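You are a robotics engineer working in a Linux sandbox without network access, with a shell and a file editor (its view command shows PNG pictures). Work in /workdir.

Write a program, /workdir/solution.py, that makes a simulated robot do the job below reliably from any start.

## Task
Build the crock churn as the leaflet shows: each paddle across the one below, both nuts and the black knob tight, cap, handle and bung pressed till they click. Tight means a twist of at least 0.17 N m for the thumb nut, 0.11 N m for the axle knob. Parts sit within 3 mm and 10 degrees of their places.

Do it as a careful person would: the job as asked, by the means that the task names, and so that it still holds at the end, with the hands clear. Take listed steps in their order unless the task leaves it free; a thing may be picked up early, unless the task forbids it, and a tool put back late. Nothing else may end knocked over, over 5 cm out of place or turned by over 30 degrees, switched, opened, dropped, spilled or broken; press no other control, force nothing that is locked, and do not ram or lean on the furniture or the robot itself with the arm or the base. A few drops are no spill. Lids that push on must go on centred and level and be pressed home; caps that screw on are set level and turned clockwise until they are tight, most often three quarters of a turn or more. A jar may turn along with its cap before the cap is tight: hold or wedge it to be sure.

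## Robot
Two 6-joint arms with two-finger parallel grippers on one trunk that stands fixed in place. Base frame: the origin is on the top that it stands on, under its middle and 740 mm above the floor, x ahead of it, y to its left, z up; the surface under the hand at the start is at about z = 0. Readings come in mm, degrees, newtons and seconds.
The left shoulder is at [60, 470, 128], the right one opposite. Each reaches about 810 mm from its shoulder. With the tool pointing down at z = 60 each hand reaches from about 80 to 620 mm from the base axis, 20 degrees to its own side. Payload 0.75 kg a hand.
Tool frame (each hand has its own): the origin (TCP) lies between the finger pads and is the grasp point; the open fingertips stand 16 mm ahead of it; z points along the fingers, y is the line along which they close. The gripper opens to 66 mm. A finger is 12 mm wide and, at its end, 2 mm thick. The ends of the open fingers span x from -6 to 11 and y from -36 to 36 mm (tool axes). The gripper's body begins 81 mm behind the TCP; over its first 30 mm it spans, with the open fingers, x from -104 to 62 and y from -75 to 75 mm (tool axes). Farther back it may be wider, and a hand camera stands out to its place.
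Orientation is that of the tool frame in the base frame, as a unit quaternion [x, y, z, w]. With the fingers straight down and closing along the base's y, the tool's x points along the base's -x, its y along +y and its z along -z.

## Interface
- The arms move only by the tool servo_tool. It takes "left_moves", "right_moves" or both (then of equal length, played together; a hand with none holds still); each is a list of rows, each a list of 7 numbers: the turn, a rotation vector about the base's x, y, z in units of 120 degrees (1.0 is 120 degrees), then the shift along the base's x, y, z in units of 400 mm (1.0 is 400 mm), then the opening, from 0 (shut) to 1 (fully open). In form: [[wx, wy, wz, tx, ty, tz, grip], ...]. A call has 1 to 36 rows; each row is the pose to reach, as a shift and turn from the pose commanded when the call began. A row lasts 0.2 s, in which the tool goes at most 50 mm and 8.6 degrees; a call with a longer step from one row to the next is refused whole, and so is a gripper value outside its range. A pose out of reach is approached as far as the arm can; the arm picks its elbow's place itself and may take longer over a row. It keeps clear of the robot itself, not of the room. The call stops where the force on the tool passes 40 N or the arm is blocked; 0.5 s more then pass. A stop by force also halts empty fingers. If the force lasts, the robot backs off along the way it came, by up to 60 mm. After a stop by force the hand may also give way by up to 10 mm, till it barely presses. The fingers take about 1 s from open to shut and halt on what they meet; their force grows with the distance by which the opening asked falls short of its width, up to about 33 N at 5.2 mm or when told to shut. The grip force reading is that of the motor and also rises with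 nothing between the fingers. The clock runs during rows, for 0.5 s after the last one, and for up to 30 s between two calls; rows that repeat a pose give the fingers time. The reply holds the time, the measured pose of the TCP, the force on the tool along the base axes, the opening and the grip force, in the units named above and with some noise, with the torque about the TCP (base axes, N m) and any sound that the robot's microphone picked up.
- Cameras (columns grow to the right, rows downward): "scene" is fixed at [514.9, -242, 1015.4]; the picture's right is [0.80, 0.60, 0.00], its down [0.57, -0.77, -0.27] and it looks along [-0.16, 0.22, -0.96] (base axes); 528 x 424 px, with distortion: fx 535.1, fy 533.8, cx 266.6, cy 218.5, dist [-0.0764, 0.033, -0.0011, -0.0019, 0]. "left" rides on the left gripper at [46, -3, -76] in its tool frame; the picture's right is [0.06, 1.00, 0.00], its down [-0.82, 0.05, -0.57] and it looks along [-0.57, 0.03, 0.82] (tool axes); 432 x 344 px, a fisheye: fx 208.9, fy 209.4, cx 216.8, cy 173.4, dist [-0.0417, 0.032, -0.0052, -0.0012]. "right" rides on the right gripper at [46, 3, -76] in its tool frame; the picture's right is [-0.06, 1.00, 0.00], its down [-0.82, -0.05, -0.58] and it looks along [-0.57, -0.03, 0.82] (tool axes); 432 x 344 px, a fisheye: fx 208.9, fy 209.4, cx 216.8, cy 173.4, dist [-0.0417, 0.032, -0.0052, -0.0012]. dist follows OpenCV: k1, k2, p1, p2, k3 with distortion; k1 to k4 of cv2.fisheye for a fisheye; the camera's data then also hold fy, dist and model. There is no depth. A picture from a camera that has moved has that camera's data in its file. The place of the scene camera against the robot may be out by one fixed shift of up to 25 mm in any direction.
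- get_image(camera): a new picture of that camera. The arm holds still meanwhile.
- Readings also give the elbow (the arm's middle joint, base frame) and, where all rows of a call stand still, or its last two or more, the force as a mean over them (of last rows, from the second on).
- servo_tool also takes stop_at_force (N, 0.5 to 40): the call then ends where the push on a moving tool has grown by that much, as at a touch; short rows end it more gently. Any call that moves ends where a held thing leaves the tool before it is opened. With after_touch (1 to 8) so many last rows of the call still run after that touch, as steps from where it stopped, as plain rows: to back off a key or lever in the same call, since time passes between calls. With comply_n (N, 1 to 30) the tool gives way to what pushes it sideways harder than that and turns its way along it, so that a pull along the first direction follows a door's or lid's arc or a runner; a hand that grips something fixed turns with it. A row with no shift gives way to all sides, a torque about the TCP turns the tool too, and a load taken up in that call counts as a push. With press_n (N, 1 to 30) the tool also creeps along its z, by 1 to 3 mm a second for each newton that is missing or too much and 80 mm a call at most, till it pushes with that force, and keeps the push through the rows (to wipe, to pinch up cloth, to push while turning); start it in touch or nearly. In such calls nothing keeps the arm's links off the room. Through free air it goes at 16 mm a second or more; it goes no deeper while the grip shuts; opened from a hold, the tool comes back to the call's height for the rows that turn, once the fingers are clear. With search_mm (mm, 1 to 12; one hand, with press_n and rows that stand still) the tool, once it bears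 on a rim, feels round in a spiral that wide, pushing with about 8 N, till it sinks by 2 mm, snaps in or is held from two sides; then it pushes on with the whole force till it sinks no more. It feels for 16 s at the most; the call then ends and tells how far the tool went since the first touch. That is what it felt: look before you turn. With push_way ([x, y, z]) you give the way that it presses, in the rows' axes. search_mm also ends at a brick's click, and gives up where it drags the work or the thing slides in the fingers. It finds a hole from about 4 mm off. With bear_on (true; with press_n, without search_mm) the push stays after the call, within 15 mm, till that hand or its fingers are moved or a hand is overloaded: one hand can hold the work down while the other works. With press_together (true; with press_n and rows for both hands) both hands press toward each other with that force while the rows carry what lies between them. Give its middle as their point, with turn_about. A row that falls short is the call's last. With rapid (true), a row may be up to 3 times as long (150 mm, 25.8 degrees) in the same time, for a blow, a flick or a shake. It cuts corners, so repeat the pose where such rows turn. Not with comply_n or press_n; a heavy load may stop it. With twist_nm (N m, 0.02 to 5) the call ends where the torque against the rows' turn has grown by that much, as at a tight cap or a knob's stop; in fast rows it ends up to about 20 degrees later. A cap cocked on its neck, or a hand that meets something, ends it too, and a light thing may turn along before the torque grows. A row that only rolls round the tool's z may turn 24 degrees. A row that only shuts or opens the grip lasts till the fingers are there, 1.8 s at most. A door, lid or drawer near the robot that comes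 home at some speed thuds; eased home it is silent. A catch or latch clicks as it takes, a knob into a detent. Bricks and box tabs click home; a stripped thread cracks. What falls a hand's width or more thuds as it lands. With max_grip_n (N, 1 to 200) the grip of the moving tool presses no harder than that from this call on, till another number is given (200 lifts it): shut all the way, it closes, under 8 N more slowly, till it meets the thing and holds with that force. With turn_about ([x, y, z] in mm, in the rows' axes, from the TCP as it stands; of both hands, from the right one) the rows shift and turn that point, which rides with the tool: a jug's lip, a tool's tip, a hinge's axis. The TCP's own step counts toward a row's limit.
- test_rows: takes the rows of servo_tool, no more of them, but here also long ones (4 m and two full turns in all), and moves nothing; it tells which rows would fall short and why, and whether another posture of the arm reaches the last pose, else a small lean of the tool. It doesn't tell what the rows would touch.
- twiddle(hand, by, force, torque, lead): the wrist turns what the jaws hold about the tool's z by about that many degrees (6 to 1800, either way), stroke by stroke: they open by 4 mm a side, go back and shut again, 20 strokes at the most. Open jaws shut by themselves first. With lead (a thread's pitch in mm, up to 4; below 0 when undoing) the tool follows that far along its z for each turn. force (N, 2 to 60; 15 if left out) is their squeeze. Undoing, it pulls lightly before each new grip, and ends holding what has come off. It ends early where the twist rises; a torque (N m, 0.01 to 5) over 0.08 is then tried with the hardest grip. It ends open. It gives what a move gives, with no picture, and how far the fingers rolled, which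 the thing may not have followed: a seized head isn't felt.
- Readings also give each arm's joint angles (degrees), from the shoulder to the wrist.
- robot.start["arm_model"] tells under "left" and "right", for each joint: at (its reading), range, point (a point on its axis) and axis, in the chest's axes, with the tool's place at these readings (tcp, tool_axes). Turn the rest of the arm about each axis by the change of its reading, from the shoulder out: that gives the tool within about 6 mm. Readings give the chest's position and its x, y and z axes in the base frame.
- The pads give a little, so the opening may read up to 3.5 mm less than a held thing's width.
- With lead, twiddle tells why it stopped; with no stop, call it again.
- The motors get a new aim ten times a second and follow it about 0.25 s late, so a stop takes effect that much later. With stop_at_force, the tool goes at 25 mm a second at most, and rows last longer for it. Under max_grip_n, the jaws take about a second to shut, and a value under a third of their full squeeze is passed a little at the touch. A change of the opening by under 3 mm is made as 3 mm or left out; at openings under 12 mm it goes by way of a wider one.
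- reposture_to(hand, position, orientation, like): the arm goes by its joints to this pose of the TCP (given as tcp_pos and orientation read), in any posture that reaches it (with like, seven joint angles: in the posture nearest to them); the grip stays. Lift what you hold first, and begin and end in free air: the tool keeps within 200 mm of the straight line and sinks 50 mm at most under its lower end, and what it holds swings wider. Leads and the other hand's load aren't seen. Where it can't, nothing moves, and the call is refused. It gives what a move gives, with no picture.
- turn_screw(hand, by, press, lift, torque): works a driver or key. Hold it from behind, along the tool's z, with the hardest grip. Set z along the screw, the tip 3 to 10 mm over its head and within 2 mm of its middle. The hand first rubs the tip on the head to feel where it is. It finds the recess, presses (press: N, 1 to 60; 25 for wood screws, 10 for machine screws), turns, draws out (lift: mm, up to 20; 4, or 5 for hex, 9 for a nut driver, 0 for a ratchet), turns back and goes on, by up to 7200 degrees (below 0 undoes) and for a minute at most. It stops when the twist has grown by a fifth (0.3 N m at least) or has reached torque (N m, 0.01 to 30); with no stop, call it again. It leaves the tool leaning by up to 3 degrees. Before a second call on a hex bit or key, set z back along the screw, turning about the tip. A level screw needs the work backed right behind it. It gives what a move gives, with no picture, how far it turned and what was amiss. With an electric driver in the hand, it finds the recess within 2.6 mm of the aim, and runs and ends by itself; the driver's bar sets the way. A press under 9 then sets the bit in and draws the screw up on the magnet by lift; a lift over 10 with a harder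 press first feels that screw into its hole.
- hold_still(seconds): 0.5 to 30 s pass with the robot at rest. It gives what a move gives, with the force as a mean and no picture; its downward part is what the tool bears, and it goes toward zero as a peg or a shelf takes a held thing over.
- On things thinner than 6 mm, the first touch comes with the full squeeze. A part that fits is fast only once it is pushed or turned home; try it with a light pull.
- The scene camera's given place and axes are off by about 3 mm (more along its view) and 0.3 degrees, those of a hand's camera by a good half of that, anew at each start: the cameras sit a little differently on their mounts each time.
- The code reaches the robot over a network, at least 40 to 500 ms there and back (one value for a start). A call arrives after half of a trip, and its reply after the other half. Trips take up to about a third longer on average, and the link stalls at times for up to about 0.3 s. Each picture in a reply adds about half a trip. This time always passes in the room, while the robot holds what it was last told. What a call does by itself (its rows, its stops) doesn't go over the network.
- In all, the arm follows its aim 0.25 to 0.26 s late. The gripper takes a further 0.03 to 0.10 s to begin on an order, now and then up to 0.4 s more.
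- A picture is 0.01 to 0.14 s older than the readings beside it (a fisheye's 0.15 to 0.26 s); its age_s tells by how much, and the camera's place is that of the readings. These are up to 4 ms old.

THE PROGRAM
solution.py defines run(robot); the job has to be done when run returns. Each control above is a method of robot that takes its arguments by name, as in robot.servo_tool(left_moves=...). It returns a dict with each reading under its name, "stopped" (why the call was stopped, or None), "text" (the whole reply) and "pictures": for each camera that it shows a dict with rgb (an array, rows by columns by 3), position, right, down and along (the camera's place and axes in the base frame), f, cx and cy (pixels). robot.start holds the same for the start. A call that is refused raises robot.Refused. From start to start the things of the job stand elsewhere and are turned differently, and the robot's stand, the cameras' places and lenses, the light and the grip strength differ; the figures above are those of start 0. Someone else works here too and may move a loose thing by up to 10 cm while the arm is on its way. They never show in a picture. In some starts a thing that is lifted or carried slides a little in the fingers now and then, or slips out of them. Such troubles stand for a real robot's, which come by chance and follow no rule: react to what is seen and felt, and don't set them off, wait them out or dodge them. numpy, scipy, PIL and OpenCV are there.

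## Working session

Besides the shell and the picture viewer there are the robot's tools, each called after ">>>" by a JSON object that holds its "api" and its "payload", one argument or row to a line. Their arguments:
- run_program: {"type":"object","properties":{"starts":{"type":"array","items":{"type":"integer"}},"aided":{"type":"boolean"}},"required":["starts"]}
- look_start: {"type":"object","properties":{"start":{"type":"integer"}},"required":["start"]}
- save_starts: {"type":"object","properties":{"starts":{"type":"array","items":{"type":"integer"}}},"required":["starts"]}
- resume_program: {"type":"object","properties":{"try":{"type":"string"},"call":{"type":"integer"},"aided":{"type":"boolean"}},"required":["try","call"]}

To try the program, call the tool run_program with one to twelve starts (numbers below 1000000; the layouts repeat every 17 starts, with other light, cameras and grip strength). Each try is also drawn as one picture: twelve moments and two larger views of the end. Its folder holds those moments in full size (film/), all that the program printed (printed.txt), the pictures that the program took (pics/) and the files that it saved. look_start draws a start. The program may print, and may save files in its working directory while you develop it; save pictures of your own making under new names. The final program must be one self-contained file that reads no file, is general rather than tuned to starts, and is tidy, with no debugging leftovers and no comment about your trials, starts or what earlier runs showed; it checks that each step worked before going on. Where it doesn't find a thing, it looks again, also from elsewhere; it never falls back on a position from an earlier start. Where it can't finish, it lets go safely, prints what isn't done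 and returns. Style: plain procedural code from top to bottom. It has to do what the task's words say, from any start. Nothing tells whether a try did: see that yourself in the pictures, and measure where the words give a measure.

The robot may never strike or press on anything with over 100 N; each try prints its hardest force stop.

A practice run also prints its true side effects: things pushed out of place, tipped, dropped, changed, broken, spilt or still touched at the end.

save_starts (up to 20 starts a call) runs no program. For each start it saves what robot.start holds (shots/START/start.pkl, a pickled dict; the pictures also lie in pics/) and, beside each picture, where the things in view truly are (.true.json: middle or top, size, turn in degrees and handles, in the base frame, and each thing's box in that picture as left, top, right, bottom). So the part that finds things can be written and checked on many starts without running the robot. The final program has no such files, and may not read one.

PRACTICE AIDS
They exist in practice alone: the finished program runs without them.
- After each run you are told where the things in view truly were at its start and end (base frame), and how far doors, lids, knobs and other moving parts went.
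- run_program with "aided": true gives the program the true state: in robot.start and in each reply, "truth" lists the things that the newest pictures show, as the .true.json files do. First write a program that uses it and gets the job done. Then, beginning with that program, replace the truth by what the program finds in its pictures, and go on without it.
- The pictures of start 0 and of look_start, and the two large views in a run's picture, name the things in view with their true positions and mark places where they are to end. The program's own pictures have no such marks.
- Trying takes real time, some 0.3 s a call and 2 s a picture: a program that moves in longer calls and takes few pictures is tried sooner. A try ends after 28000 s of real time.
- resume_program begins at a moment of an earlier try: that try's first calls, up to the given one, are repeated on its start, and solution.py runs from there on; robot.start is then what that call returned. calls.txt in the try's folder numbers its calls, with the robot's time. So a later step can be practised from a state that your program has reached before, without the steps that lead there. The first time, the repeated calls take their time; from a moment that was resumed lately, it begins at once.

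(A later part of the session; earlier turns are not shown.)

```bash
cd /workdir; cp dev/tidy_b.py solution.py; cat src/10_motion.py src/30_shapes.py
```

```text
from itertools import product

import numpy as np
from numpy.linalg import inv
import cv2
from scipy.spatial.transform import Rotation

HANDS = ('left', 'right')
UP = np.array([0., 0., 1.])
LINK_TO_TOOL = np.array([[0., 0, 1], [0, 1, 0], [-1, 0, 0]])
STICTION = np.radians([.33, .7, .45, .25, .2, .35])      # first guess of each joint's dead band
STIFFNESS = 160                                         # of shoulder and elbow, in N m a radian
S = {}                                                  # all that is known about this job


class Trouble(Exception):
    pass


def turn(w):
    return Rotation.from_rotvec(w).as_matrix()


def rotvec(R):
    return Rotation.from_matrix(R).as_rotvec()


def about(axis, a):
    c, s = np.cos(a), np.sin(a)
    i, j = (axis + 1) % 3, (axis + 2) % 3
    R = np.eye(3)
    R[i, i], R[i, j], R[j, i], R[j, j] = c, -s, s, c
    return R


def wrap(a, period=2 * np.pi):
    return (a + period / 2) % period - period / 2


def norm(v):
    return float(np.linalg.norm(v))


def first(pair):
    return pair[0]


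def new_arm(start, hand):
    model = start['arm_model'][hand]
    pts = np.array(model['point']) + start['chest position']
    tcp = np.array(model['tcp']) + start['chest position']
    S[hand] = dict(shoulder=pts[1], links=(norm(pts[3] - pts[1]), norm(pts[5] - pts[3]), norm(tcp - pts[5])),
                   grip=1., held=None, rest=None, lost=True, lag=np.column_stack([np.zeros(6), STICTION]),
                   lag_cov=np.array([np.diag([.015, d * .3]) ** 2 for d in STICTION]))
    S[hand]['q'] = S[hand]['aim'] = joints(hand, *read_pose(start, hand))


def read_pose(reply, hand):
    return np.array(reply[hand + '_tcp_pos'], float), Rotation.from_quat(reply[hand + '_orientation']).as_matrix()


def chain(hand, q):
    """Elbow, wrist, TCP and tool axes for the angles: azimuth, lift, bend, twist, pitch, roll."""
    upper, fore, tool = S[hand]['links']
    R = about(2, q[0]) @ about(1, -q[1])
    elbow = S[hand]['shoulder'] + upper * R[:, 0]
    R = R @ about(1, q[2])
    wrist = elbow + fore * R[:, 0]
    R = R @ about(0, q[3]) @ about(1, q[4]) @ about(0, q[5])
    return elbow, wrist, wrist + tool * R[:, 0], R @ LINK_TO_TOOL


def joints(hand, p, R):
    """Inverse of chain; a place out of reach gives a straight arm."""
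    upper, fore, tool = S[hand]['links']
    w = p - tool * R[:, 2] - S[hand]['shoulder']
    d = min(norm(w), upper + fore - 1e-3)
    azimuth = np.arctan2(w[1], w[0])
    lift = np.arctan2(w[2], np.hypot(w[0], w[1])) + np.arccos((upper ** 2 + d ** 2 - fore ** 2) / (2 * upper * d))
    bend = np.arccos((d ** 2 - upper ** 2 - fore ** 2) / (2 * upper * fore))
    W = (about(2, azimuth) @ about(1, bend - lift)).T @ R @ LINK_TO_TOOL.T
    return np.array([azimuth, lift, bend, np.arctan2(W[1, 0], -W[2, 0]), np.arccos(np.clip(W[0, 0], -1, 1)),
                     np.arctan2(W[0, 1], W[0, 2])])


def note(reply):
    S['reply'] = reply
    S['clicked'] = S.get('clicked') or any(word in str(reply.get('heard')) for word in ('click', 'snap'))
    for hand in HANDS:
        S[hand].update(q=joints(hand, *read_pose(reply, hand)), gap=reply[hand + '_finger_gap'])
    return reply


def fell_short(reply):
    return bool(reply['stopped']) or any('out of reach' in key for key in reply)


def grips_it(hand):
    width = S[hand]['held']['shape']['width']
    return S[hand]['gap'] > max(width - 6, .6 * width)


def send(hand, aims, grips=None, **options):
    """Play joint aims as rows, in as many calls as they need."""
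    arm = S[hand]
    grips = [arm['grip']] * len(aims) if grips is None else grips
    rows, (p0, R0) = [], chain(hand, arm['aim'])[2:]
    for i, (aim, grip) in enumerate(zip(aims, grips)):
        p, R = chain(hand, aim)[2:]
        rows.append([*(rotvec(R @ R0.T) / np.radians(120)).tolist(), *((p - p0) / 400).tolist(), float(grip)])
        if i == len(aims) - 1 or len(rows) == 36 or np.abs(rows[-1][:6]).max() > .8:
            reply = note(S['robot'].servo_tool(**{hand + '_moves': rows}, **options))
            arm['aim'], arm['grip'], rows, p0, R0 = aim, grip, [], p, R
            if fell_short(reply):
                lose_aim(hand)
                break
    if arm['held'] and not grips_it(hand):
        raise Trouble('the %s slipped out of the fingers' % arm['held']['name'])
    return reply


def lose_aim(hand):
    """After a call that moved the aim by itself, it is known only roughly until the next reposture."""
    S[hand].update(aim=S[hand]['q'].copy(), lost=True, rest=None)


def reposture(hand, q):
    """Go by the joints to q, in free air. From then on the commanded pose is known exactly."""
    arm = S[hand]
    aim = q + arm['lag'][:, 0]
    p, R = chain(hand, aim)[2:]
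    reply = note(S['robot'].reposture_to(hand=hand, position=p.tolist(), orientation=Rotation.from_matrix(R).as_quat().tolist()))
    arm['aim'], arm['lost'], arm['rest'] = aim, False, None
    if fell_short(reply):
        lose_aim(hand)
    return reply


def learn_lag(hand, lag, way, travel):
    """A moving joint trails its aim by an offset plus a dead band; keep both up to date."""
    arm = S[hand]
    if np.abs(lag - arm['lag'][:, 0] - way * arm['lag'][:, 1]).max() > np.radians(2.2):
        return
    for j in range(6):
        cov = arm['lag_cov'][j]
        cov += np.diag([2e-4 + (.003, .04, .04, .003, .005, .003)[j] * travel, 1e-4 + .002 * travel]) ** 2
        if way[j]:
            H = np.array([1., way[j]])
            gain = cov @ H / (H @ cov @ H + 1.6e-3 ** 2)
            arm['lag'][j] += gain * (lag[j] - H @ arm['lag'][j])
            cov -= np.outer(gain, H @ cov)
    arm['lag'][:, 0] = np.clip(arm['lag'][:, 0], -.045, .045)
    arm['lag'][:, 1] = np.clip(arm['lag'][:, 1], .3 * STICTION, 2 * STICTION)


def follow(hand, path, learn=True, grip=None, shift=0., **options):
    """Take the joints along a path, leading each by its dead band in the way it is to go, then ease the lead."""
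    arm = S[hand]
    start = arm['q']
    lead, at, way, aims, arm['rest'] = arm['aim'] - start + shift, start.copy(), np.zeros(6), [], None
    for q in path:
        moves = np.abs(q - at) > np.radians([.03, .03, .05, .1, .1, .15])
        way[moves] = np.sign(q - at)[moves]
        at[moves] = q[moves]
        lead[moves] = (arm['lag'][:, 0] + way * arm['lag'][:, 1])[moves]
        aims.append(at + lead)
    aims = spaced(hand, aims)
    aims += aims[-1:] * 2 + [aims[-1] - .7 * way * arm['lag'][:, 1]]
    reply = send(hand, aims, None if grip is None else [grip] * len(aims), **options)
    if learn and not arm['lost']:
        learn_lag(hand, aims[-2] - arm['q'], way * (np.abs(arm['q'] - start) > np.array([.012, .012, .012, .004, .004, .004])), np.abs(path[-1] - start)[1:3].max())
    return reply


def spaced(hand, aims):
    """Put in more rows where a step would be too long."""
    out, last = [], S[hand]['aim']
    for aim in aims:
        (p0, R0), (p1, R1) = chain(hand, last)[2:], chain(hand, aim)[2:]
        n = int(max(norm(p1 - p0) / 46, np.degrees(norm(rotvec(R1 @ R0.T))) / 8.2)) + 1
        out += [last + (aim - last) * (i + 1) / n for i in range(n)]
        last = aim
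    return out


def eased(n):
    parts = np.ones(n) if n < 3 else np.r_[.5, np.ones(n - 1), .5]
    return np.cumsum(parts) / parts.sum()


def line(hand, q0, q1, step):
    """Joint path that takes the TCP straight from q0 to q1, easing in and out."""
    (p0, R0), (p1, R1) = chain(hand, q0)[2:], chain(hand, q1)[2:]
    swing = max(abs(q1[5] - q0[5] - q1[0] + q0[0]), norm(rotvec(R1 @ R0.T)))
    n = int(max(norm(p1 - p0) / step, np.degrees(swing) / 7.5)) + 1
    return [joints(hand, p0 + f * (p1 - p0), chain(hand, q0 + f * (q1 - q0))[3]) for f in eased(n)]


def arc(hand, q0, q1, step):
    """Joint path on which all joints turn evenly."""
    ends = [chain(hand, q0 + f * (q1 - q0))[2:] for f in np.linspace(0, 1, 7)]
    n = max(max(norm(b[0] - a[0]) / step, np.degrees(norm(rotvec(b[1] @ a[1].T))) / 7.5) for a, b in zip(ends, ends[1:]))
    return [q0 + f * (q1 - q0) for f in eased(int(6 * n) + 1)]


# ---------------------------------------------------------------- the things, in mm, each standing on z = 0
# solids and marks give edges, unseen only hides them, bulk is what the hand must keep off; period is the turn after
# which the thing looks the same; width, floor and jaws tell how it is gripped: how wide it is there, how low the
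# fingertips may go, and along which of its directions (degrees) the jaws may close. tint bounds the top's log
# brightness, redness and yellowness against the board's, and the log brightness of its middle against the rest.

ANY = range(0, 360, 15)
BOARD = np.array([368.5, 144])
LUGS = [stroke((s * x0, y0, 84), (s * x1, y1, 84)) for s in (-1, 1)
        for x0, y0, x1, y1 in ((79.7, -9.8, 79.7, 9.8), (60, -9.8, 79.7, -9.8), (60, 9.8, 79.7, 9.8))]
BLADES = [block(16.2, 2.8, 0, 11.6, x) for x in (-27.3, 27.3)]
TEETH = [stroke(about(2, a) @ (10, s * .9, 11.6), about(2, a) @ (15.3, s * .6, 11.6)) for a in np.radians(range(18, 360, 36)) for s in (-1, 1)]
SQUARE_BORE = dict(solids=[], marks=[frame(5.3, 5.3, 11.6)])
SHEET = [(-210, -96.3, 3.7), (210, -96.3, 3.7), (210, 55.7, 264.5), (-210, 55.7, 264.5)]
BORED = (-1, -.2, -.3, -9), (1, .25, .7, -.35)
SHAPES = dict(
    crock=dict(solids=[rod(2.2, 84, 104, x) for x in (-70, 70)],
               marks=[ring(58.3, 84), ring(49.8, 84), ring(10.8, 22.5), ring(4, 22.5)] + LUGS,
               unseen=[rod(57.5, 0, 83.5, bore=50.5)] + [block(10, 9.3, 76, 83.5, x) for x in (-69, 69)],
               face=84, size=80, period=180),
    shaft=dict(solids=[rod(8.8, 15, 18), block(5, 5, 18, 96.5), rod(2.7, 98.5, 108)],
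               bulk=[rod(9, 0, 18), rod(7.1, 18, 98), rod(2.7, 98, 108)],
               face=55, size=9, top=108, period=90, width=10, floor=76, jaws=(0, 90, 180, 270)),
    paddle=dict(solids=[rod(12, 0, 12.4)] + BLADES, marks=[frame(5.2, 5.2, 12.4)],
                face=12, size=44, top=12.4, period=180, width=24, floor=0, jaws=np.arange(0, 360, 7.5), beside=BLADES,
                ends=[dict(at=(x, 0), width=5.6, jaws=(90, 270), beside=[rod(12, 0, 12.4)]) for x in (-32, 32)]),
    plate=dict(solids=[block(83, 59, 0, 9.7), rod(12.9, 9.7, 21.4, 0, -37.1, 9.25), rod(4.5, 9.7, 31, 0, 45.5), rod(2.1, 31, 40.8, 0, 45.5)],
               marks=[ring(7.65, 9.7), ring(3.55, 9.7, -70), ring(3.55, 9.7, 70)],
               face=10, size=100, top=21.4, period=360, width=26, floor=10, at=(0, -37.1), jaws=[a for a in ANY if 45 <= a % 180 <= 135]),
    nut=dict(solids=[rod(12.1, 2.3, 11.8)], marks=[ring(3.3, 11.8)], tint=BORED,
             face=12, size=12, period=0, width=24.5, top=12, floor=0, jaws=ANY),
    pinion=dict(solids=[], marks=[ring(9.6, 11.6)] + SQUARE_BORE['marks'] + TEETH, unseen=[rod(14, 0, 11.5)],
                bulk=[rod(15, 0, 12)], tint=BORED, spins=(0, -15, 15),
                face=12, size=15, top=12, period=180, width=28, floor=0, jaws=range(0, 360, 36), ends=[dict(width=28, jaws=ANY)]),
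    cap=dict(solids=[rod(8.6, 0, 10, rims=1)], marks=[ring(7.7, 13.7)], unseen=[rod(7.5, 10, 13.5)],
             tint=((-1, .22, -.3, -.2), (.3, 2, .15, .3)), face=13, size=9, top=14, period=0, width=17.5, floor=0, jaws=ANY),
    wheel=dict(solids=[rod(10.8, 7.8, 21.8, bore=5.45), rod(2.7, 7.8, 20.4, 0, 23.7)], marks=[ring(29.25, 7.8)],
               unseen=[rod(34, 0, 7.7)], bulk=[rod(35, 0, 8), rod(11, 8, 22), rod(3, 8, 21, 0, 23.7)], spins=(0, -10, 10, -20, 20),
               face=8, size=35, top=22, period=360, width=21.6, floor=8, jaws=np.arange(22.5, 360, 45), beside=[rod(7, 8, 21, 0, 23.7)],
               ends=[dict(width=21.6, jaws=ANY)]),
    knob=dict(solids=[rod(11.9, .5, 11.9)], tint=((-3, -.2, -.3, -.15), (.05, .08, -.02, .2)),
              face=12, size=12, period=0, width=24, top=12, floor=0, jaws=ANY),
    handle=dict(solids=[rod(7.8, 0, 38, rims=1)], marks=[ring(8.3, 48.5)], unseen=[rod(9, 41, 47)], bulk=[rod(9.5, 0, 50)],
                tint=((.05, -.15, -.08, -.15), (.6, .12, .25, .15)), face=25, size=9.5, top=50, period=0, width=18, floor=24, jaws=ANY),
    bung=dict(solids=[rod(7.9, 0, 9.6), rod(11.9, 9.6, 19)], marks=[ring(10, 21)], unseen=[rod(9.8, 19, 20.8)],
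              tint=((0, -.07, .02, -.15), (.5, .15, .3, .15)), face=19, size=12, top=21, period=0, width=24, floor=10, jaws=ANY),
    leaflet=dict(solids=[], marks=[stroke(SHEET[i - 1], SHEET[i])[::3] for i in range(4)],
                 bulk=[dict(block(210, 78, 0, 265, 0, -18.5), slope=1.72)], face=100, size=230, period=360),
    board=dict(solids=[], marks=[frame(*BOARD, 0)[::3]], face=0, size=250, period=180),
    headroom=dict(solids=[block(*BOARD, 0, 110)], size=400),
    socket=dict(solids=[rod(14, 0, 14)], size=14), rack=dict(solids=[block(60, 59, -12, 0)], size=84))
STANDS = dict(shaft='socket', plate='rack')             # what these parts stand on at first
FINGERS = dict(solids=[], marks=[stroke(c[i], c[i + 1]) for c in (finger_lines(66, -1), finger_lines(66, 1)) for i in (0, 2, 3)])


def tipped(shape, tilt):
    """A part tipped over about x by tilt degrees, as a shape of its own."""
    c, s, r, h = abs(np.cos(np.radians(tilt))), np.sin(np.radians(tilt)), shape['width'] / 2, shape['top'] / 2
    middle = r * s + h * c
    return dict(of=dict(shape, whole=True), rest=pose(middle * UP, about(0, -np.radians(tilt))) @ pose(-h * UP), solids=[],
                bulk=[block(shape['size'], r * c + h * s, 0, 2 * middle)], face=middle, size=max(shape['size'], h), top=2 * middle,
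                period=360, width=shape['width'], floor=0, at=(0, (shape['floor'] + 10 - h) * s), jaws=(0, 180))


def tumbled(shape, tilt, back=90, **how):
    """A part as it may lie after a fall. Once gripped, it counts as the shape that is tipped less by back degrees."""
    now, then = [dict(tipped(shape, a), **how) for a in (tilt, tilt - back)]
    (*low, _), (*high, _) = shape['tint']
    now.update(then=then, righted=now['rest'] @ inv(then['rest']), tint=(low + [-9], high + [9 if tilt == 90 else -.35]))
    if tilt == 90:
        return dict(dict(spots=np.outer(np.linspace(-.3, .3, 7), (0, shape['top'], 0)) + .75 * now['top'] * UP), **now)
    return dict(now, period=0, ends=[dict(jaws=(a, a + 180), righted=flat(yaw=np.radians(a)) @ now['righted']) for a in (45, 90, 135)])


KNOB, CAP, NUT = [dict(SHAPES[name], marks=SHAPES[name].get('marks', []) + [ring(3.3, 0)]) for name in ('knob', 'cap', 'nut')]
HANDLE = dict(SHAPES['handle'], solids=[rod(7.9, 0, 14, rims=1), rod(7.3, 14, 32, rims=0), rod(8.4, 32, 39, rims=0), rod(9.3, 39, 47, rims=0)])
TUMBLED = dict(paddle=[tumbled(dict(SHAPES['paddle'], tint=HANDLE['tint']), 90, 52, width=12.4, floor=8, at=(0, 0), jaws=(90, 270),
                               period=180, spots=np.linspace((-38, 0, 15), (38, 0, 15), 7))],
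               nut=[tumbled(dict(NUT, solids=NUT['solids'] + [rod(7.5, 0, 2.3, rims=1)]), 90)], bung=[tumbled(SHAPES['bung'], 90)],
               **{name: [tumbled(shape, 90), tumbled(shape, 180)] for name, shape in dict(cap=CAP, knob=KNOB, handle=HANDLE).items()})
```

```bash
cd /workdir; cat src/20_vision.py src/40_world.py
```

```text
# ---------------------------------------------------------------- pictures and edge fits

def pose(p=(0, 0, 0), R=np.eye(3)):
    T = np.eye(4)
    T[:3, :3], T[:3, 3] = R, p
    return T


def flat(x=0., y=0., z=0., yaw=0.):
    return pose((x, y, z), about(2, yaw))


def apply(T, P):
    return np.asarray(P, float) @ T[:3, :3].T + T[:3, 3]


def yaw_of(T):
    return np.arctan2(T[1, 0], T[0, 0])


def nudged(T, d):
    """T shifted by d[:3] and turned by d[3:], both in its own axes."""
    return T @ pose(d[:3], turn(d[3:]))


def apart(A, B):
    """The nudge that takes A to B."""
    D = inv(A) @ B
    return np.r_[D[:3, 3], rotvec(D[:3, :3])]


def camera_pose(pic):
    return pose(pic['position'], Rotation.from_matrix(np.column_stack([pic['right'], pic['down'], pic['along']])).as_matrix())


def pixels(view, X):
    """Pixels of points given in the camera's axes."""
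    k, x, y, z = view['dist'], X[..., 0], X[..., 1], X[..., 2]
    if view['model'] == 'fisheye':
        r = np.hypot(x, y) + 1e-9
        t = np.arctan2(r, z)
        t2 = t * t
        s = t * (1 + t2 * (k[0] + t2 * (k[1] + t2 * (k[2] + t2 * k[3])))) / r
        a, b = x * s, y * s
    else:
        x, y = x / z, y / z
        r = x * x + y * y
        s = 1 + r * (k[0] + r * (k[1] + r * k[4]))
        a, b = x * s + 2 * k[2] * x * y + k[3] * (r + 2 * x * x), y * s + k[2] * (r + 2 * y * y) + 2 * k[3] * x * y
    return np.stack([view['f'] * a + view['cx'], view['fy'] * b + view['cy']], -1)


def sample(image, uv, how=cv2.INTER_LINEAR):
    uv = np.asarray(uv, np.float32)
    if uv.ndim == 2:
        return sample(image, uv[None], how)[0] if len(uv) else np.zeros((0,) + image.shape[2:])
    return cv2.remap(image, uv[..., 0], uv[..., 1], how)


def as_view(pic):
    """A picture with a mask of where the lens shows anything."""
    lit = cv2.blur(pic['rgb'].max(2), (5, 5)) > 6
    v, u = np.indices(lit.shape)
    out = np.hypot(u - pic['cx'], v - pic['cy'])
    clear = (out < np.percentile(out[lit], 99.5) - 4) | (pic['model'] != 'fisheye')
    clear[:4] = clear[-4:] = clear[:, :4] = clear[:, -4:] = False
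    return dict(pic, image=pic['rgb'].astype(np.float32), clear=clear.astype(np.uint8))


def finger_lines(gap, side):
    """Corners of a finger's outline as its camera sees it: outer ridge, tip, inner edge."""
    return np.array([(15.7, 17.7, -20), (8.5, 2.3, 16), (8.5, 0, 16), (-1.15, 0, 16), (-18.5, 4.9, -30)]) * (1, side, 1) + (
        0, side * gap / 2, 0)


def hide_fingers(view, mount, gap):
    for side in (-1, 1):
        c = finger_lines(gap, side)
        c = np.vstack([c[0] + (8, side * 70, -12), c[0] + (8, side * 3, -12), c, c[4] + (c[4] - c[3]) * .9])
        uv = pixels(view, apply(inv(mount), np.vstack([np.linspace(a, b, 6) for a, b in zip(c, c[1:])])))
        far = view['cx'] + side * 400
        uv = np.vstack([(far, uv[0, 1]), uv, (uv[-1, 0], 400), (far, 400)]).round().astype(np.int32)
        cv2.fillPoly(view['clear'], [uv], 0)
        cv2.polylines(view['clear'], [uv], True, 0, 5)


def rod(r, z0, z1, x=0., y=0., bore=0., rims=2):
    return dict(at=np.array([x, y]), r=r, z=(z0, z1), bore=bore, rims=rims)


def block(hx, hy, z0, z1, x=0., y=0.):
    return dict(at=np.array([x, y]), half=np.array([hx, hy]), z=(z0, z1))


def ring(r, z, x=0., y=0.):
    """Edge points of a level circle: place and tangent."""
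    a = np.linspace(0, 2 * np.pi, int(8 + 2.2 * r), endpoint=False)
    return np.column_stack([x + r * np.cos(a), y + r * np.sin(a), z + 0 * a, -np.sin(a), np.cos(a), 0 * a])


def stroke(a, b):
    a, b = np.array(a, float), np.array(b, float)
    n = max(1, int(norm(b - a) / 2.6))
    return np.column_stack([a + np.outer((np.arange(n) + .5) / n, b - a), np.tile((b - a) / norm(b - a), (n, 1))])


def frame(hx, hy, z, x=0., y=0.):
    c = [(x + i * hx, y + j * hy, z) for i, j in ((-1, -1), (1, -1), (1, 1), (-1, 1))]
    return np.vstack([stroke(c[i - 1], c[i]) for i in range(4)])


def shaded(solids, P, eye):
    """Which of the points P the solids hide from the eye."""
    D, out = eye - P + 1e-9, np.zeros(len(P), bool)
    for s in solids:
        ends = (np.array([s['z'][0] + .15, s['z'][1] - .15])[:, None] - P[:, 2]) / D[:, 2]
        t0, t1 = np.maximum(ends.min(0), 0), np.minimum(ends.max(0), 1)
        p, d = P[:, :2] - s['at'], D[:, :2]
        if 'r' in s:
            nearest = np.clip(-(p * d).sum(1) / (d * d).sum(1), t0, t1)
            far = [np.hypot(*(p + t[:, None] * d).T) for t in (nearest, t0, t1)]
            out |= (t0 < t1) & (far[0] < s['r'] - .15) & (np.maximum(far[1], far[2]) > s['bore'] + .15 * (s['bore'] > 0))
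        else:
            ends = (np.array([-1, 1])[:, None, None] * (s['half'] - .15) - p) / d
            out |= np.maximum(t0, ends.min(0).max(1)) < np.minimum(t1, ends.max(0).min(1))
    return out


def outline(shape, eye):
    """The edges of a shape that can be seen from the eye, given in the shape's own axes."""
    if 'rest' in shape:
        E = outline(shape['of'], apply(inv(shape['rest']), eye))
        return np.column_stack([apply(shape['rest'], E[:, :3]), E[:, 3:] @ shape['rest'][:3, :3].T])
    edges = list(shape.get('marks', []))
    for s in shape['solids']:
        (x, y), (z0, z1) = s['at'], s['z']
        if 'r' in s:
            edges += [ring(s['r'], z, x, y) for z in s['z'][:s['rims']]] + ([ring(s['bore'], z1, x, y)] if s['bore'] else [])
            d = eye[:2] - s['at']
            sides = [np.arctan2(d[1], d[0]) + i * np.arccos(s['r'] / norm(d)) for i in (-1, 1) if norm(d) > 1.2 * s['r']]
            corners = [s['at'] + s['r'] * np.array([np.cos(a), np.sin(a)]) for a in sides]
        else:
            edges += [frame(*s['half'], z, x, y) for z in s['z']]
            corners = [s['at'] + s['half'] * (i, j) for i in (-1, 1) for j in (-1, 1)]
        edges += [stroke((*c, z0), (*c, z1))[slice(None) if 'whole' in shape else slice(1, None, 2)] for c in corners]
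    E = np.vstack(edges)
    return E[~shaded(shape['solids'] + shape.get('unseen', []), E[:, :3], eye)]


def seen_edges(view, shape, T, others=()):
    """Edge points of a shape at T (camera axes) that nothing hides, with their pixels and normals in the picture."""
    E = outline(shape, inv(T)[:3, 3])
    for other, U in others:
        E = E[~shaded(other['solids'] + other.get('unseen', []), apply(inv(U) @ T, E[:, :3]), inv(U)[:3, 3])]
    uv = pixels(view, apply(T, E[:, :3]))
    along = pixels(view, apply(T, E[:, :3] + .1 * E[:, 3:])) - uv
    normal = along[:, ::-1] * (1, -1) / (np.linalg.norm(along, axis=1)[:, None] + 1e-12)
    ok = sample(view['clear'], uv, cv2.INTER_NEAREST) > 0
    return E[ok, :3], uv[ok], normal[ok]


def nearest_edges(view, uv, normal, reach):
    """How far along each normal the picture's edge lies, and how strong it is."""
    s = np.arange(-np.ceil(reach) - 1, np.ceil(reach) + 1.1, .5)
    line = uv[:, None] + s[:, None] * normal[:, None]
    side = .8 * normal[:, None, ::-1] * (1, -1)
    profile = sum(sample(view['image'], line + i * side, cv2.INTER_CUBIC) for i in (-1, 0, 1)) / 3
    g = np.linalg.norm(profile[:, 2:] - profile[:, :-2], axis=2)
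    peak = (g[:, 1:-1] >= g[:, :-2]) & (g[:, 1:-1] > g[:, 2:])
    worth = np.where(peak, np.sqrt(g[:, 1:-1]) * np.exp(-.5 * (s[2:-2] / reach) ** 2), 0)
    i, k = worth.argmax(1) + 1, np.arange(len(uv))
    a, b, c = g[k, i - 1], g[k, i], g[k, i + 1]
    return s[i + 1] + .25 * np.clip((a - c) / (a - 2 * b + c - 1e-9), -2, 2), b * (worth.max(1) > 0)


def fit(view, shape, T, spread, others=(), reaches=(4, 3, 2, 1.5, 1.2), prior=None):
    """Fit a shape to the picture from T (camera axes). spread is how far it may be from the prior pose, per
    axis of nudged. Gives the pose, what the picture tells about it, and the share of its edges that were met."""
    prior = T if prior is None else prior
    stiff = np.diag(1 / np.square(spread)) if np.ndim(spread) == 1 else inv(spread)
    for reach in reaches:
        P, uv, normal = seen_edges(view, shape, T, others)
        if len(P) < 8:
            return T, np.zeros((6, 6)), 0.
        off, strength = nearest_edges(view, uv, normal, reach)
        J = np.column_stack([((pixels(view, apply(nudged(T, d), P)) - uv) * normal).sum(1) / 1e-3 for d in np.eye(6) * 1e-3])
        d, back = np.zeros(6), apart(T, prior)
        for _ in range(6):
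            w = np.clip((strength - 5) / 25, 0, 1) / (1 + ((off - J @ d) / (.25 * reach)) ** 2) / .5 ** 2
            told = J.T @ (J * w[:, None])
            d = np.linalg.solve(told + stiff, J.T @ (w * off) + stiff @ back)
        T = nudged(T, d)
    met = np.clip((strength - 5) / 10, 0, 1) * np.exp(-.5 * ((off - J @ d) / .6) ** 2)
    return T, told, float(met.sum() / (len(met) + 5))


def ortho(view, C, centre, half, step):
    """The picture laid on the level plane through centre, and where it is clear. Rows run along y."""
    g = np.arange(-half, half + 1) * step
    X = apply(inv(C), centre + np.stack([*np.meshgrid(g, g), np.zeros((len(g), len(g)))], -1))
    uv = pixels(view, X)
    return sample(view['image'], uv), sample(view['clear'], uv, cv2.INTER_NEAREST) * (X[..., 2] > 0)


def tiles(T, half, radius):
    """The middles of squares, at most radius from middle to edge, that cover a rectangle round T."""
    return apply(T, [(x, y, 0) for x, y in product(*[np.linspace(-h, h, 2 * int(h / radius) + 3)[1::2] for h in half])])


def search(view, C, shape, guess, radius, yaws, most=3):
    """The likeliest places of an upright shape within radius of the guess, by the run of its edges."""
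    eye, centre = C[:3, 3], guess[:3, 3] + shape['face'] * UP
    grain = norm(eye - centre) / view['f']
    step = max(.8 * grain, shape['size'] / 45)
    kernels = []
    for yaw in yaws:
        T = flat(*guess[:3, 3], yaw)
        E = outline(shape, apply(inv(T), eye))
        a, b = [(eye + (P - eye) * (centre[2] - eye[2]) / (P[:, 2:] - eye[2]) - centre)[:, :2] / step
                for P in (apply(T, E[:, :3]), apply(T, E[:, :3] + E[:, 3:]))]
        kernels.append((a.round().astype(int), np.round(np.arctan2(*(b - a).T[::-1]) * 12 / np.pi).astype(int) % 12))
    n, rim = int(radius / step) + 1, max(np.abs(k[0]).max() for k in kernels)
    image, clear = ortho(view, C, centre, n + rim, step)
    gx, gy = [cv2.Sobel(image, cv2.CV_32F, *d) * grain / step / 8 for d in ((1, 0), (0, 1))]
    c, s = (gy * gy - gx * gx).sum(2), -2 * (gx * gy).sum(2)
    runs = [np.sqrt(np.maximum(c * np.cos(a) + s * np.sin(a) - .5 * np.hypot(c, s), 0) * 2) for a in np.arange(12) * np.pi / 6]
    runs = [np.where(clear, g / (g + 10), .2).astype(np.float32) for g in runs]
    score = np.array([sum(runs[k][rim + y:rim + y + 2 * n + 1, rim + x:rim + x + 2 * n + 1] for (x, y), k in zip(*kernel))
                      / len(kernel[1]) for kernel in kernels])
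    best, found = score.max(0), []
    for _ in range(most):
        y, x = np.unravel_index(best.argmax(), best.shape)
        if best[y, x] > 0:
            found.append((float(best[y, x]), flat(*(guess[:3, 3] + step * np.array([x - n, y - n, 0])),
                                                  yaws[score[:, y, x].argmax()])))
        cv2.circle(best, (int(x), int(y)), int(10 / step) + 1, 0, -1)
    return found


# ---------------------------------------------------------------- where arms, cameras and things truly are
# One Kalman filter holds, for each arm, 6 joint offsets and 3 sags; then 6 errors of the scene camera; then the
# churn's x, y and yaw, and the height of the board.

SLOT = dict(left=0, right=9, scene=18, churn=24)
LOOSE = np.array([4, 4, .3, .003, .003, .12])          # how far a lying thing may be from where it was last seen
FIXED = np.array([.1, .1, .15, .002, .002, .002])
ARM_DOUBT = np.radians([.6, .9, .7, 2.5, 2, 3, .9, .7, .7])
GOOD = .42                                             # share of its edges that a thing must show


def start_filter(start):
    S['x'] = np.r_[np.zeros(27), 10.]
    S['cov'] = np.diag(np.r_[ARM_DOUBT / 9, ARM_DOUBT / 9, 14, 14, 14, .006, .006, .006, 50, 50, .3, 1.5] ** 2)
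    for hand in HANDS:
        pic = start['pictures'][hand]
        given = inv(pose(*read_pose(start, hand))) @ camera_pose(pic)
        T, _, score = fit(as_view(pic), FINGERS, inv(given), np.array([1.5, 1.5, 2, .002, .002, .002]), reaches=(8, 6, 4, 3, 2, 1.5))
        S[hand].update(mount=inv(T) if score > .6 else given, last_look=S[hand]['q'])


def flex(hand, q, x=None):
    """True joint angles less the read ones."""
    x = (S['x'] if x is None else x)[SLOT[hand]:]
    a, b, c = np.cos([q[1], q[2] - q[1], q[2] - q[1] + q[4]])
    return x[:6] + np.array([0, -x[6] * (.6 * a + .35 * b + .08 * c), x[7] * (.8 * b + .2 * c), 0, x[8] * c, 0])


def tool(hand, q=None, x=None):
    q = S[hand]['q'] if q is None else q
    return pose(*chain(hand, q + flex(hand, q, x))[2:])


def reading_for(hand, T):
    """The joint readings at which the tool truly is at T."""
    q = joints(hand, T[:3, 3], T[:3, :3])
    return q - flex(hand, q - flex(hand, q))


def camera(view, x=None):
    x, name = S['x'] if x is None else x, view['name']
    if name == 'scene':
        return nudged(camera_pose(view), x[SLOT['scene']:SLOT['churn']])
    return tool(name, view['q'], x) @ S[name]['mount']


def base(x=None):
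    x, y, yaw, z = (S['x'] if x is None else x)[SLOT['churn']:]
    return flat(x, y, z, yaw)


def board(x=None):
    return flat(z=base(x)[2, 3])


def loosen(mm):
    """The crock stands loose: allow for its having been pushed so far."""
    i = SLOT['churn'] + np.arange(3)
    S['cov'][i, i] += np.square([mm, mm, mm / 70])


def look(name, reply=None):
    reply = reply or S['robot'].get_image(camera=name)
    view = dict(as_view(reply['pictures'][name]), name=name)
    if name != 'scene':
        arm, i = S[name], SLOT[name] + np.arange(6)
        hide_fingers(view, arm['mount'], arm['gap'] + 1.5 * bool(arm['held']))
        S['cov'][i, i] += (.002 * min(np.abs(arm['q'] - arm['last_look'])[:5].max(), .5) * np.array([.5, .5, .7, 1, 1, 1])) ** 2
        view['q'] = arm['last_look'] = arm['q']
    return view


def part(name, k=0):
    return [t for t in S['things'] if t['name'] == name][k]


def lying(name):
    return [t for t in S['things'] if t['name'] == name and t['state'] == 'lying']


def where(thing, x=None):
    """A thing's pose: in a hand, on the churn, or lying on the board."""
    if thing['state'] == 'held':
        return tool(thing['hand'], x=x) @ thing['pose']
    return (base(x) if thing['state'] == 'built' else board(x)) @ thing['pose']


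def hiders(view, but):
    C = inv(camera(view))
    return [(t['shape'], C @ where(t)) for t in S['things'] if t['shape'] is not but['shape'] and t['state'] in ('held', 'built')]


def measure(view, thing, spread, guess=None, learn=True, shape=None, **how):
    """Fit a thing where it is expected, within spread, and let the filter learn from it. Gives its pose and a score."""
    x, P = S['x'], S['cov']
    T0 = inv(camera(view)) @ where(thing)
    J = np.column_stack([apart(T0, inv(camera(view, x + e)) @ where(thing, x + e)) / 1e-5 for e in np.eye(len(x)) * 1e-5])
    cov = J @ P @ J.T + np.diag(np.square(spread))
    T, told, score = fit(view, shape or thing['shape'], T0 if guess is None else inv(camera(view)) @ guess, cov,
                         hiders(view, thing), prior=T0, **how)
    if learn and score > GOOD:
        gain = P @ J.T @ inv(cov)
        S['x'] = x + gain @ apart(T0, T)
        P = P - gain @ (cov - inv(told + inv(cov))) @ gain.T
        S['cov'] = (P + P.T) / 2
    return camera(view) @ T, score


def yaws_near(shape, yaw, span):
    """The turns worth trying for a shape, within span degrees of yaw."""
    span = min(span, shape['period'] / 2)
    return yaw + np.radians(np.linspace(-span, span, 2 * int(span / min(170 / shape['size'], 12)) + 1))


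def in_sight(view, thing, W):
    """The share of a thing's edges that the view would show if it stood at W."""
    T, shape = inv(camera(view)) @ W, thing['shape']
    return len(seen_edges(view, shape, T, hiders(view, thing))[0]) / len(outline(shape, inv(T)[:3, 3])) * (T[2, 3] > 0)


def see_landmark(view, radius=0):
    """Measure the crock, or the plate once it covers it; where it is not as expected, search ever wider."""
    mark, best = S['landmark'], (0, None, S['cov'].copy())
    for radius, span, slack, shown, enough in ((radius, 8, 0, .1, .68), (14, 10, 8, .15, .5), (110, 45, 50, .4, 0)):
        W = where(mark)
        loosen(slack)
        found = search(view, camera(view), mark['shape'], W, radius, yaws_near(mark['shape'], yaw_of(W), span), 2) if radius else []
        for guess in [None] + [T for _, T in found]:
            T, score = measure(view, mark, FIXED, guess, learn=False)
            if score > (max(best[0] + .08, .52) if slack else best[0]) and in_sight(view, mark, T) > shown:
                best = score, guess, S['cov'].copy()
        if best[0] > enough:
            break
    S['cov'] = best[2]
    return measure(view, mark, FIXED, best[1])[1] if best[0] else 0


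def spun(shape):
    """The turns that a thing may have made unnoticed."""
    return [flat(yaw=a) for a in np.radians(shape.get('spins', [0]))]


def keyed(view, W):
    """The pinion at W, turned by as many teeth as make its square bore fit the picture best."""
    def score(U):
        return fit(view, SQUARE_BORE, inv(camera(view)) @ U, np.array([.25, .25, .2, .002, .002, .03]), reaches=(1.2, 1))[2]
    return max((W @ flat(yaw=a) for a in np.radians([0, 36, -36, 72, -72])), key=score)


def see_lying(view, thing, radius, span):
    """Find a lying thing again within radius and span (degrees) of where it was; true if it was found."""
    W, shape, was = where(thing), thing['shape'], thing['pose']
    tries = []
    ends = (0, np.pi) if 'spots' in shape and span > 90 else (0,)
    for (_, T), end in product(search(view, camera(view), shape, W, radius, yaws_near(shape, yaw_of(W), span)), ends):
        thing['pose'] = flat(T[0, 3], T[1, 3], was[2, 3], yaw_of(T) + end)
        tries.append((measure(view, thing, LOOSE, learn=False)[1], thing['pose']))
    score, thing['pose'] = max(tries + [(0, was)], key=first)
    if score < GOOD:
        thing['pose'] = was
        return False
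    T, score = measure(view, thing, LOOSE)
    if thing['name'] == 'pinion' and span > 36:
        T = keyed(view, T)
    thing['pose'] = flat(T[0, 3], T[1, 3], was[2, 3], yaw_of(T))
    thing['score'] = score
    return True


def see_held(view, thing, spread):
    """Measure how a thing sits in the fingers, even if it has slid there. spread is given along the tool's axes."""
    eye = inv(tool(thing['hand'], view['q'])) @ camera(view)

    def tried(G, reaches=(6, 4, 3, 2, 1.5, 1.2)):
        A = np.kron(np.eye(2), G[:3, :3].T)
        A[:3, 3:] = np.cross(G[:3, :3].T @ (PINCH - G[:3, 3]), G[:3, :3]).T
        T, _, score = fit(view, thing['shape'], inv(eye) @ G, A @ np.diag(np.square(spread)) @ A.T, reaches=reaches)
        off = apart(thing['pose'], eye @ T)
        return score - .02 * min(norm(off[:3]) + 12 * norm(off[3:]), 4), score, eye @ T
    best = max([tried(thing['pose'], (2, 1.5, 1.2))] + [tried(thing['pose'] @ U) for U in spun(thing['shape'])], key=first)
    if best[1] < GOOD + .04:
        slides = [pose(PINCH + (x, 0, z), about(1, a)) @ pose(-PINCH) for x, z, a in product((-4, 0, 4), (-4, 0, 5), np.linspace(-.54, .54, 7))]
        best = max(best, *(tried(U @ thing['pose']) for U in slides), key=first)
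    if best[1] > GOOD:
        thing['pose'] = best[2]
    return best[1]


def see_built(view, thing, spread):
    """Measure how a part stands in the churn."""
    def tried(U):
        return measure(view, dict(thing, pose=thing['pose'] @ U), spread, learn=False)[::-1]
    score, T = max(map(tried, spun(thing['shape'])), key=first)
    if score < GOOD + .1:
        shifts = [flat(x, y) for x, y in product((-1.7 * spread[0], 0, 1.7 * spread[0]), repeat=2)]
        score, T = max((score, T), *map(tried, shifts), key=first)
    if score > GOOD:
        thing['pose'] = inv(base()) @ T
    return score
```

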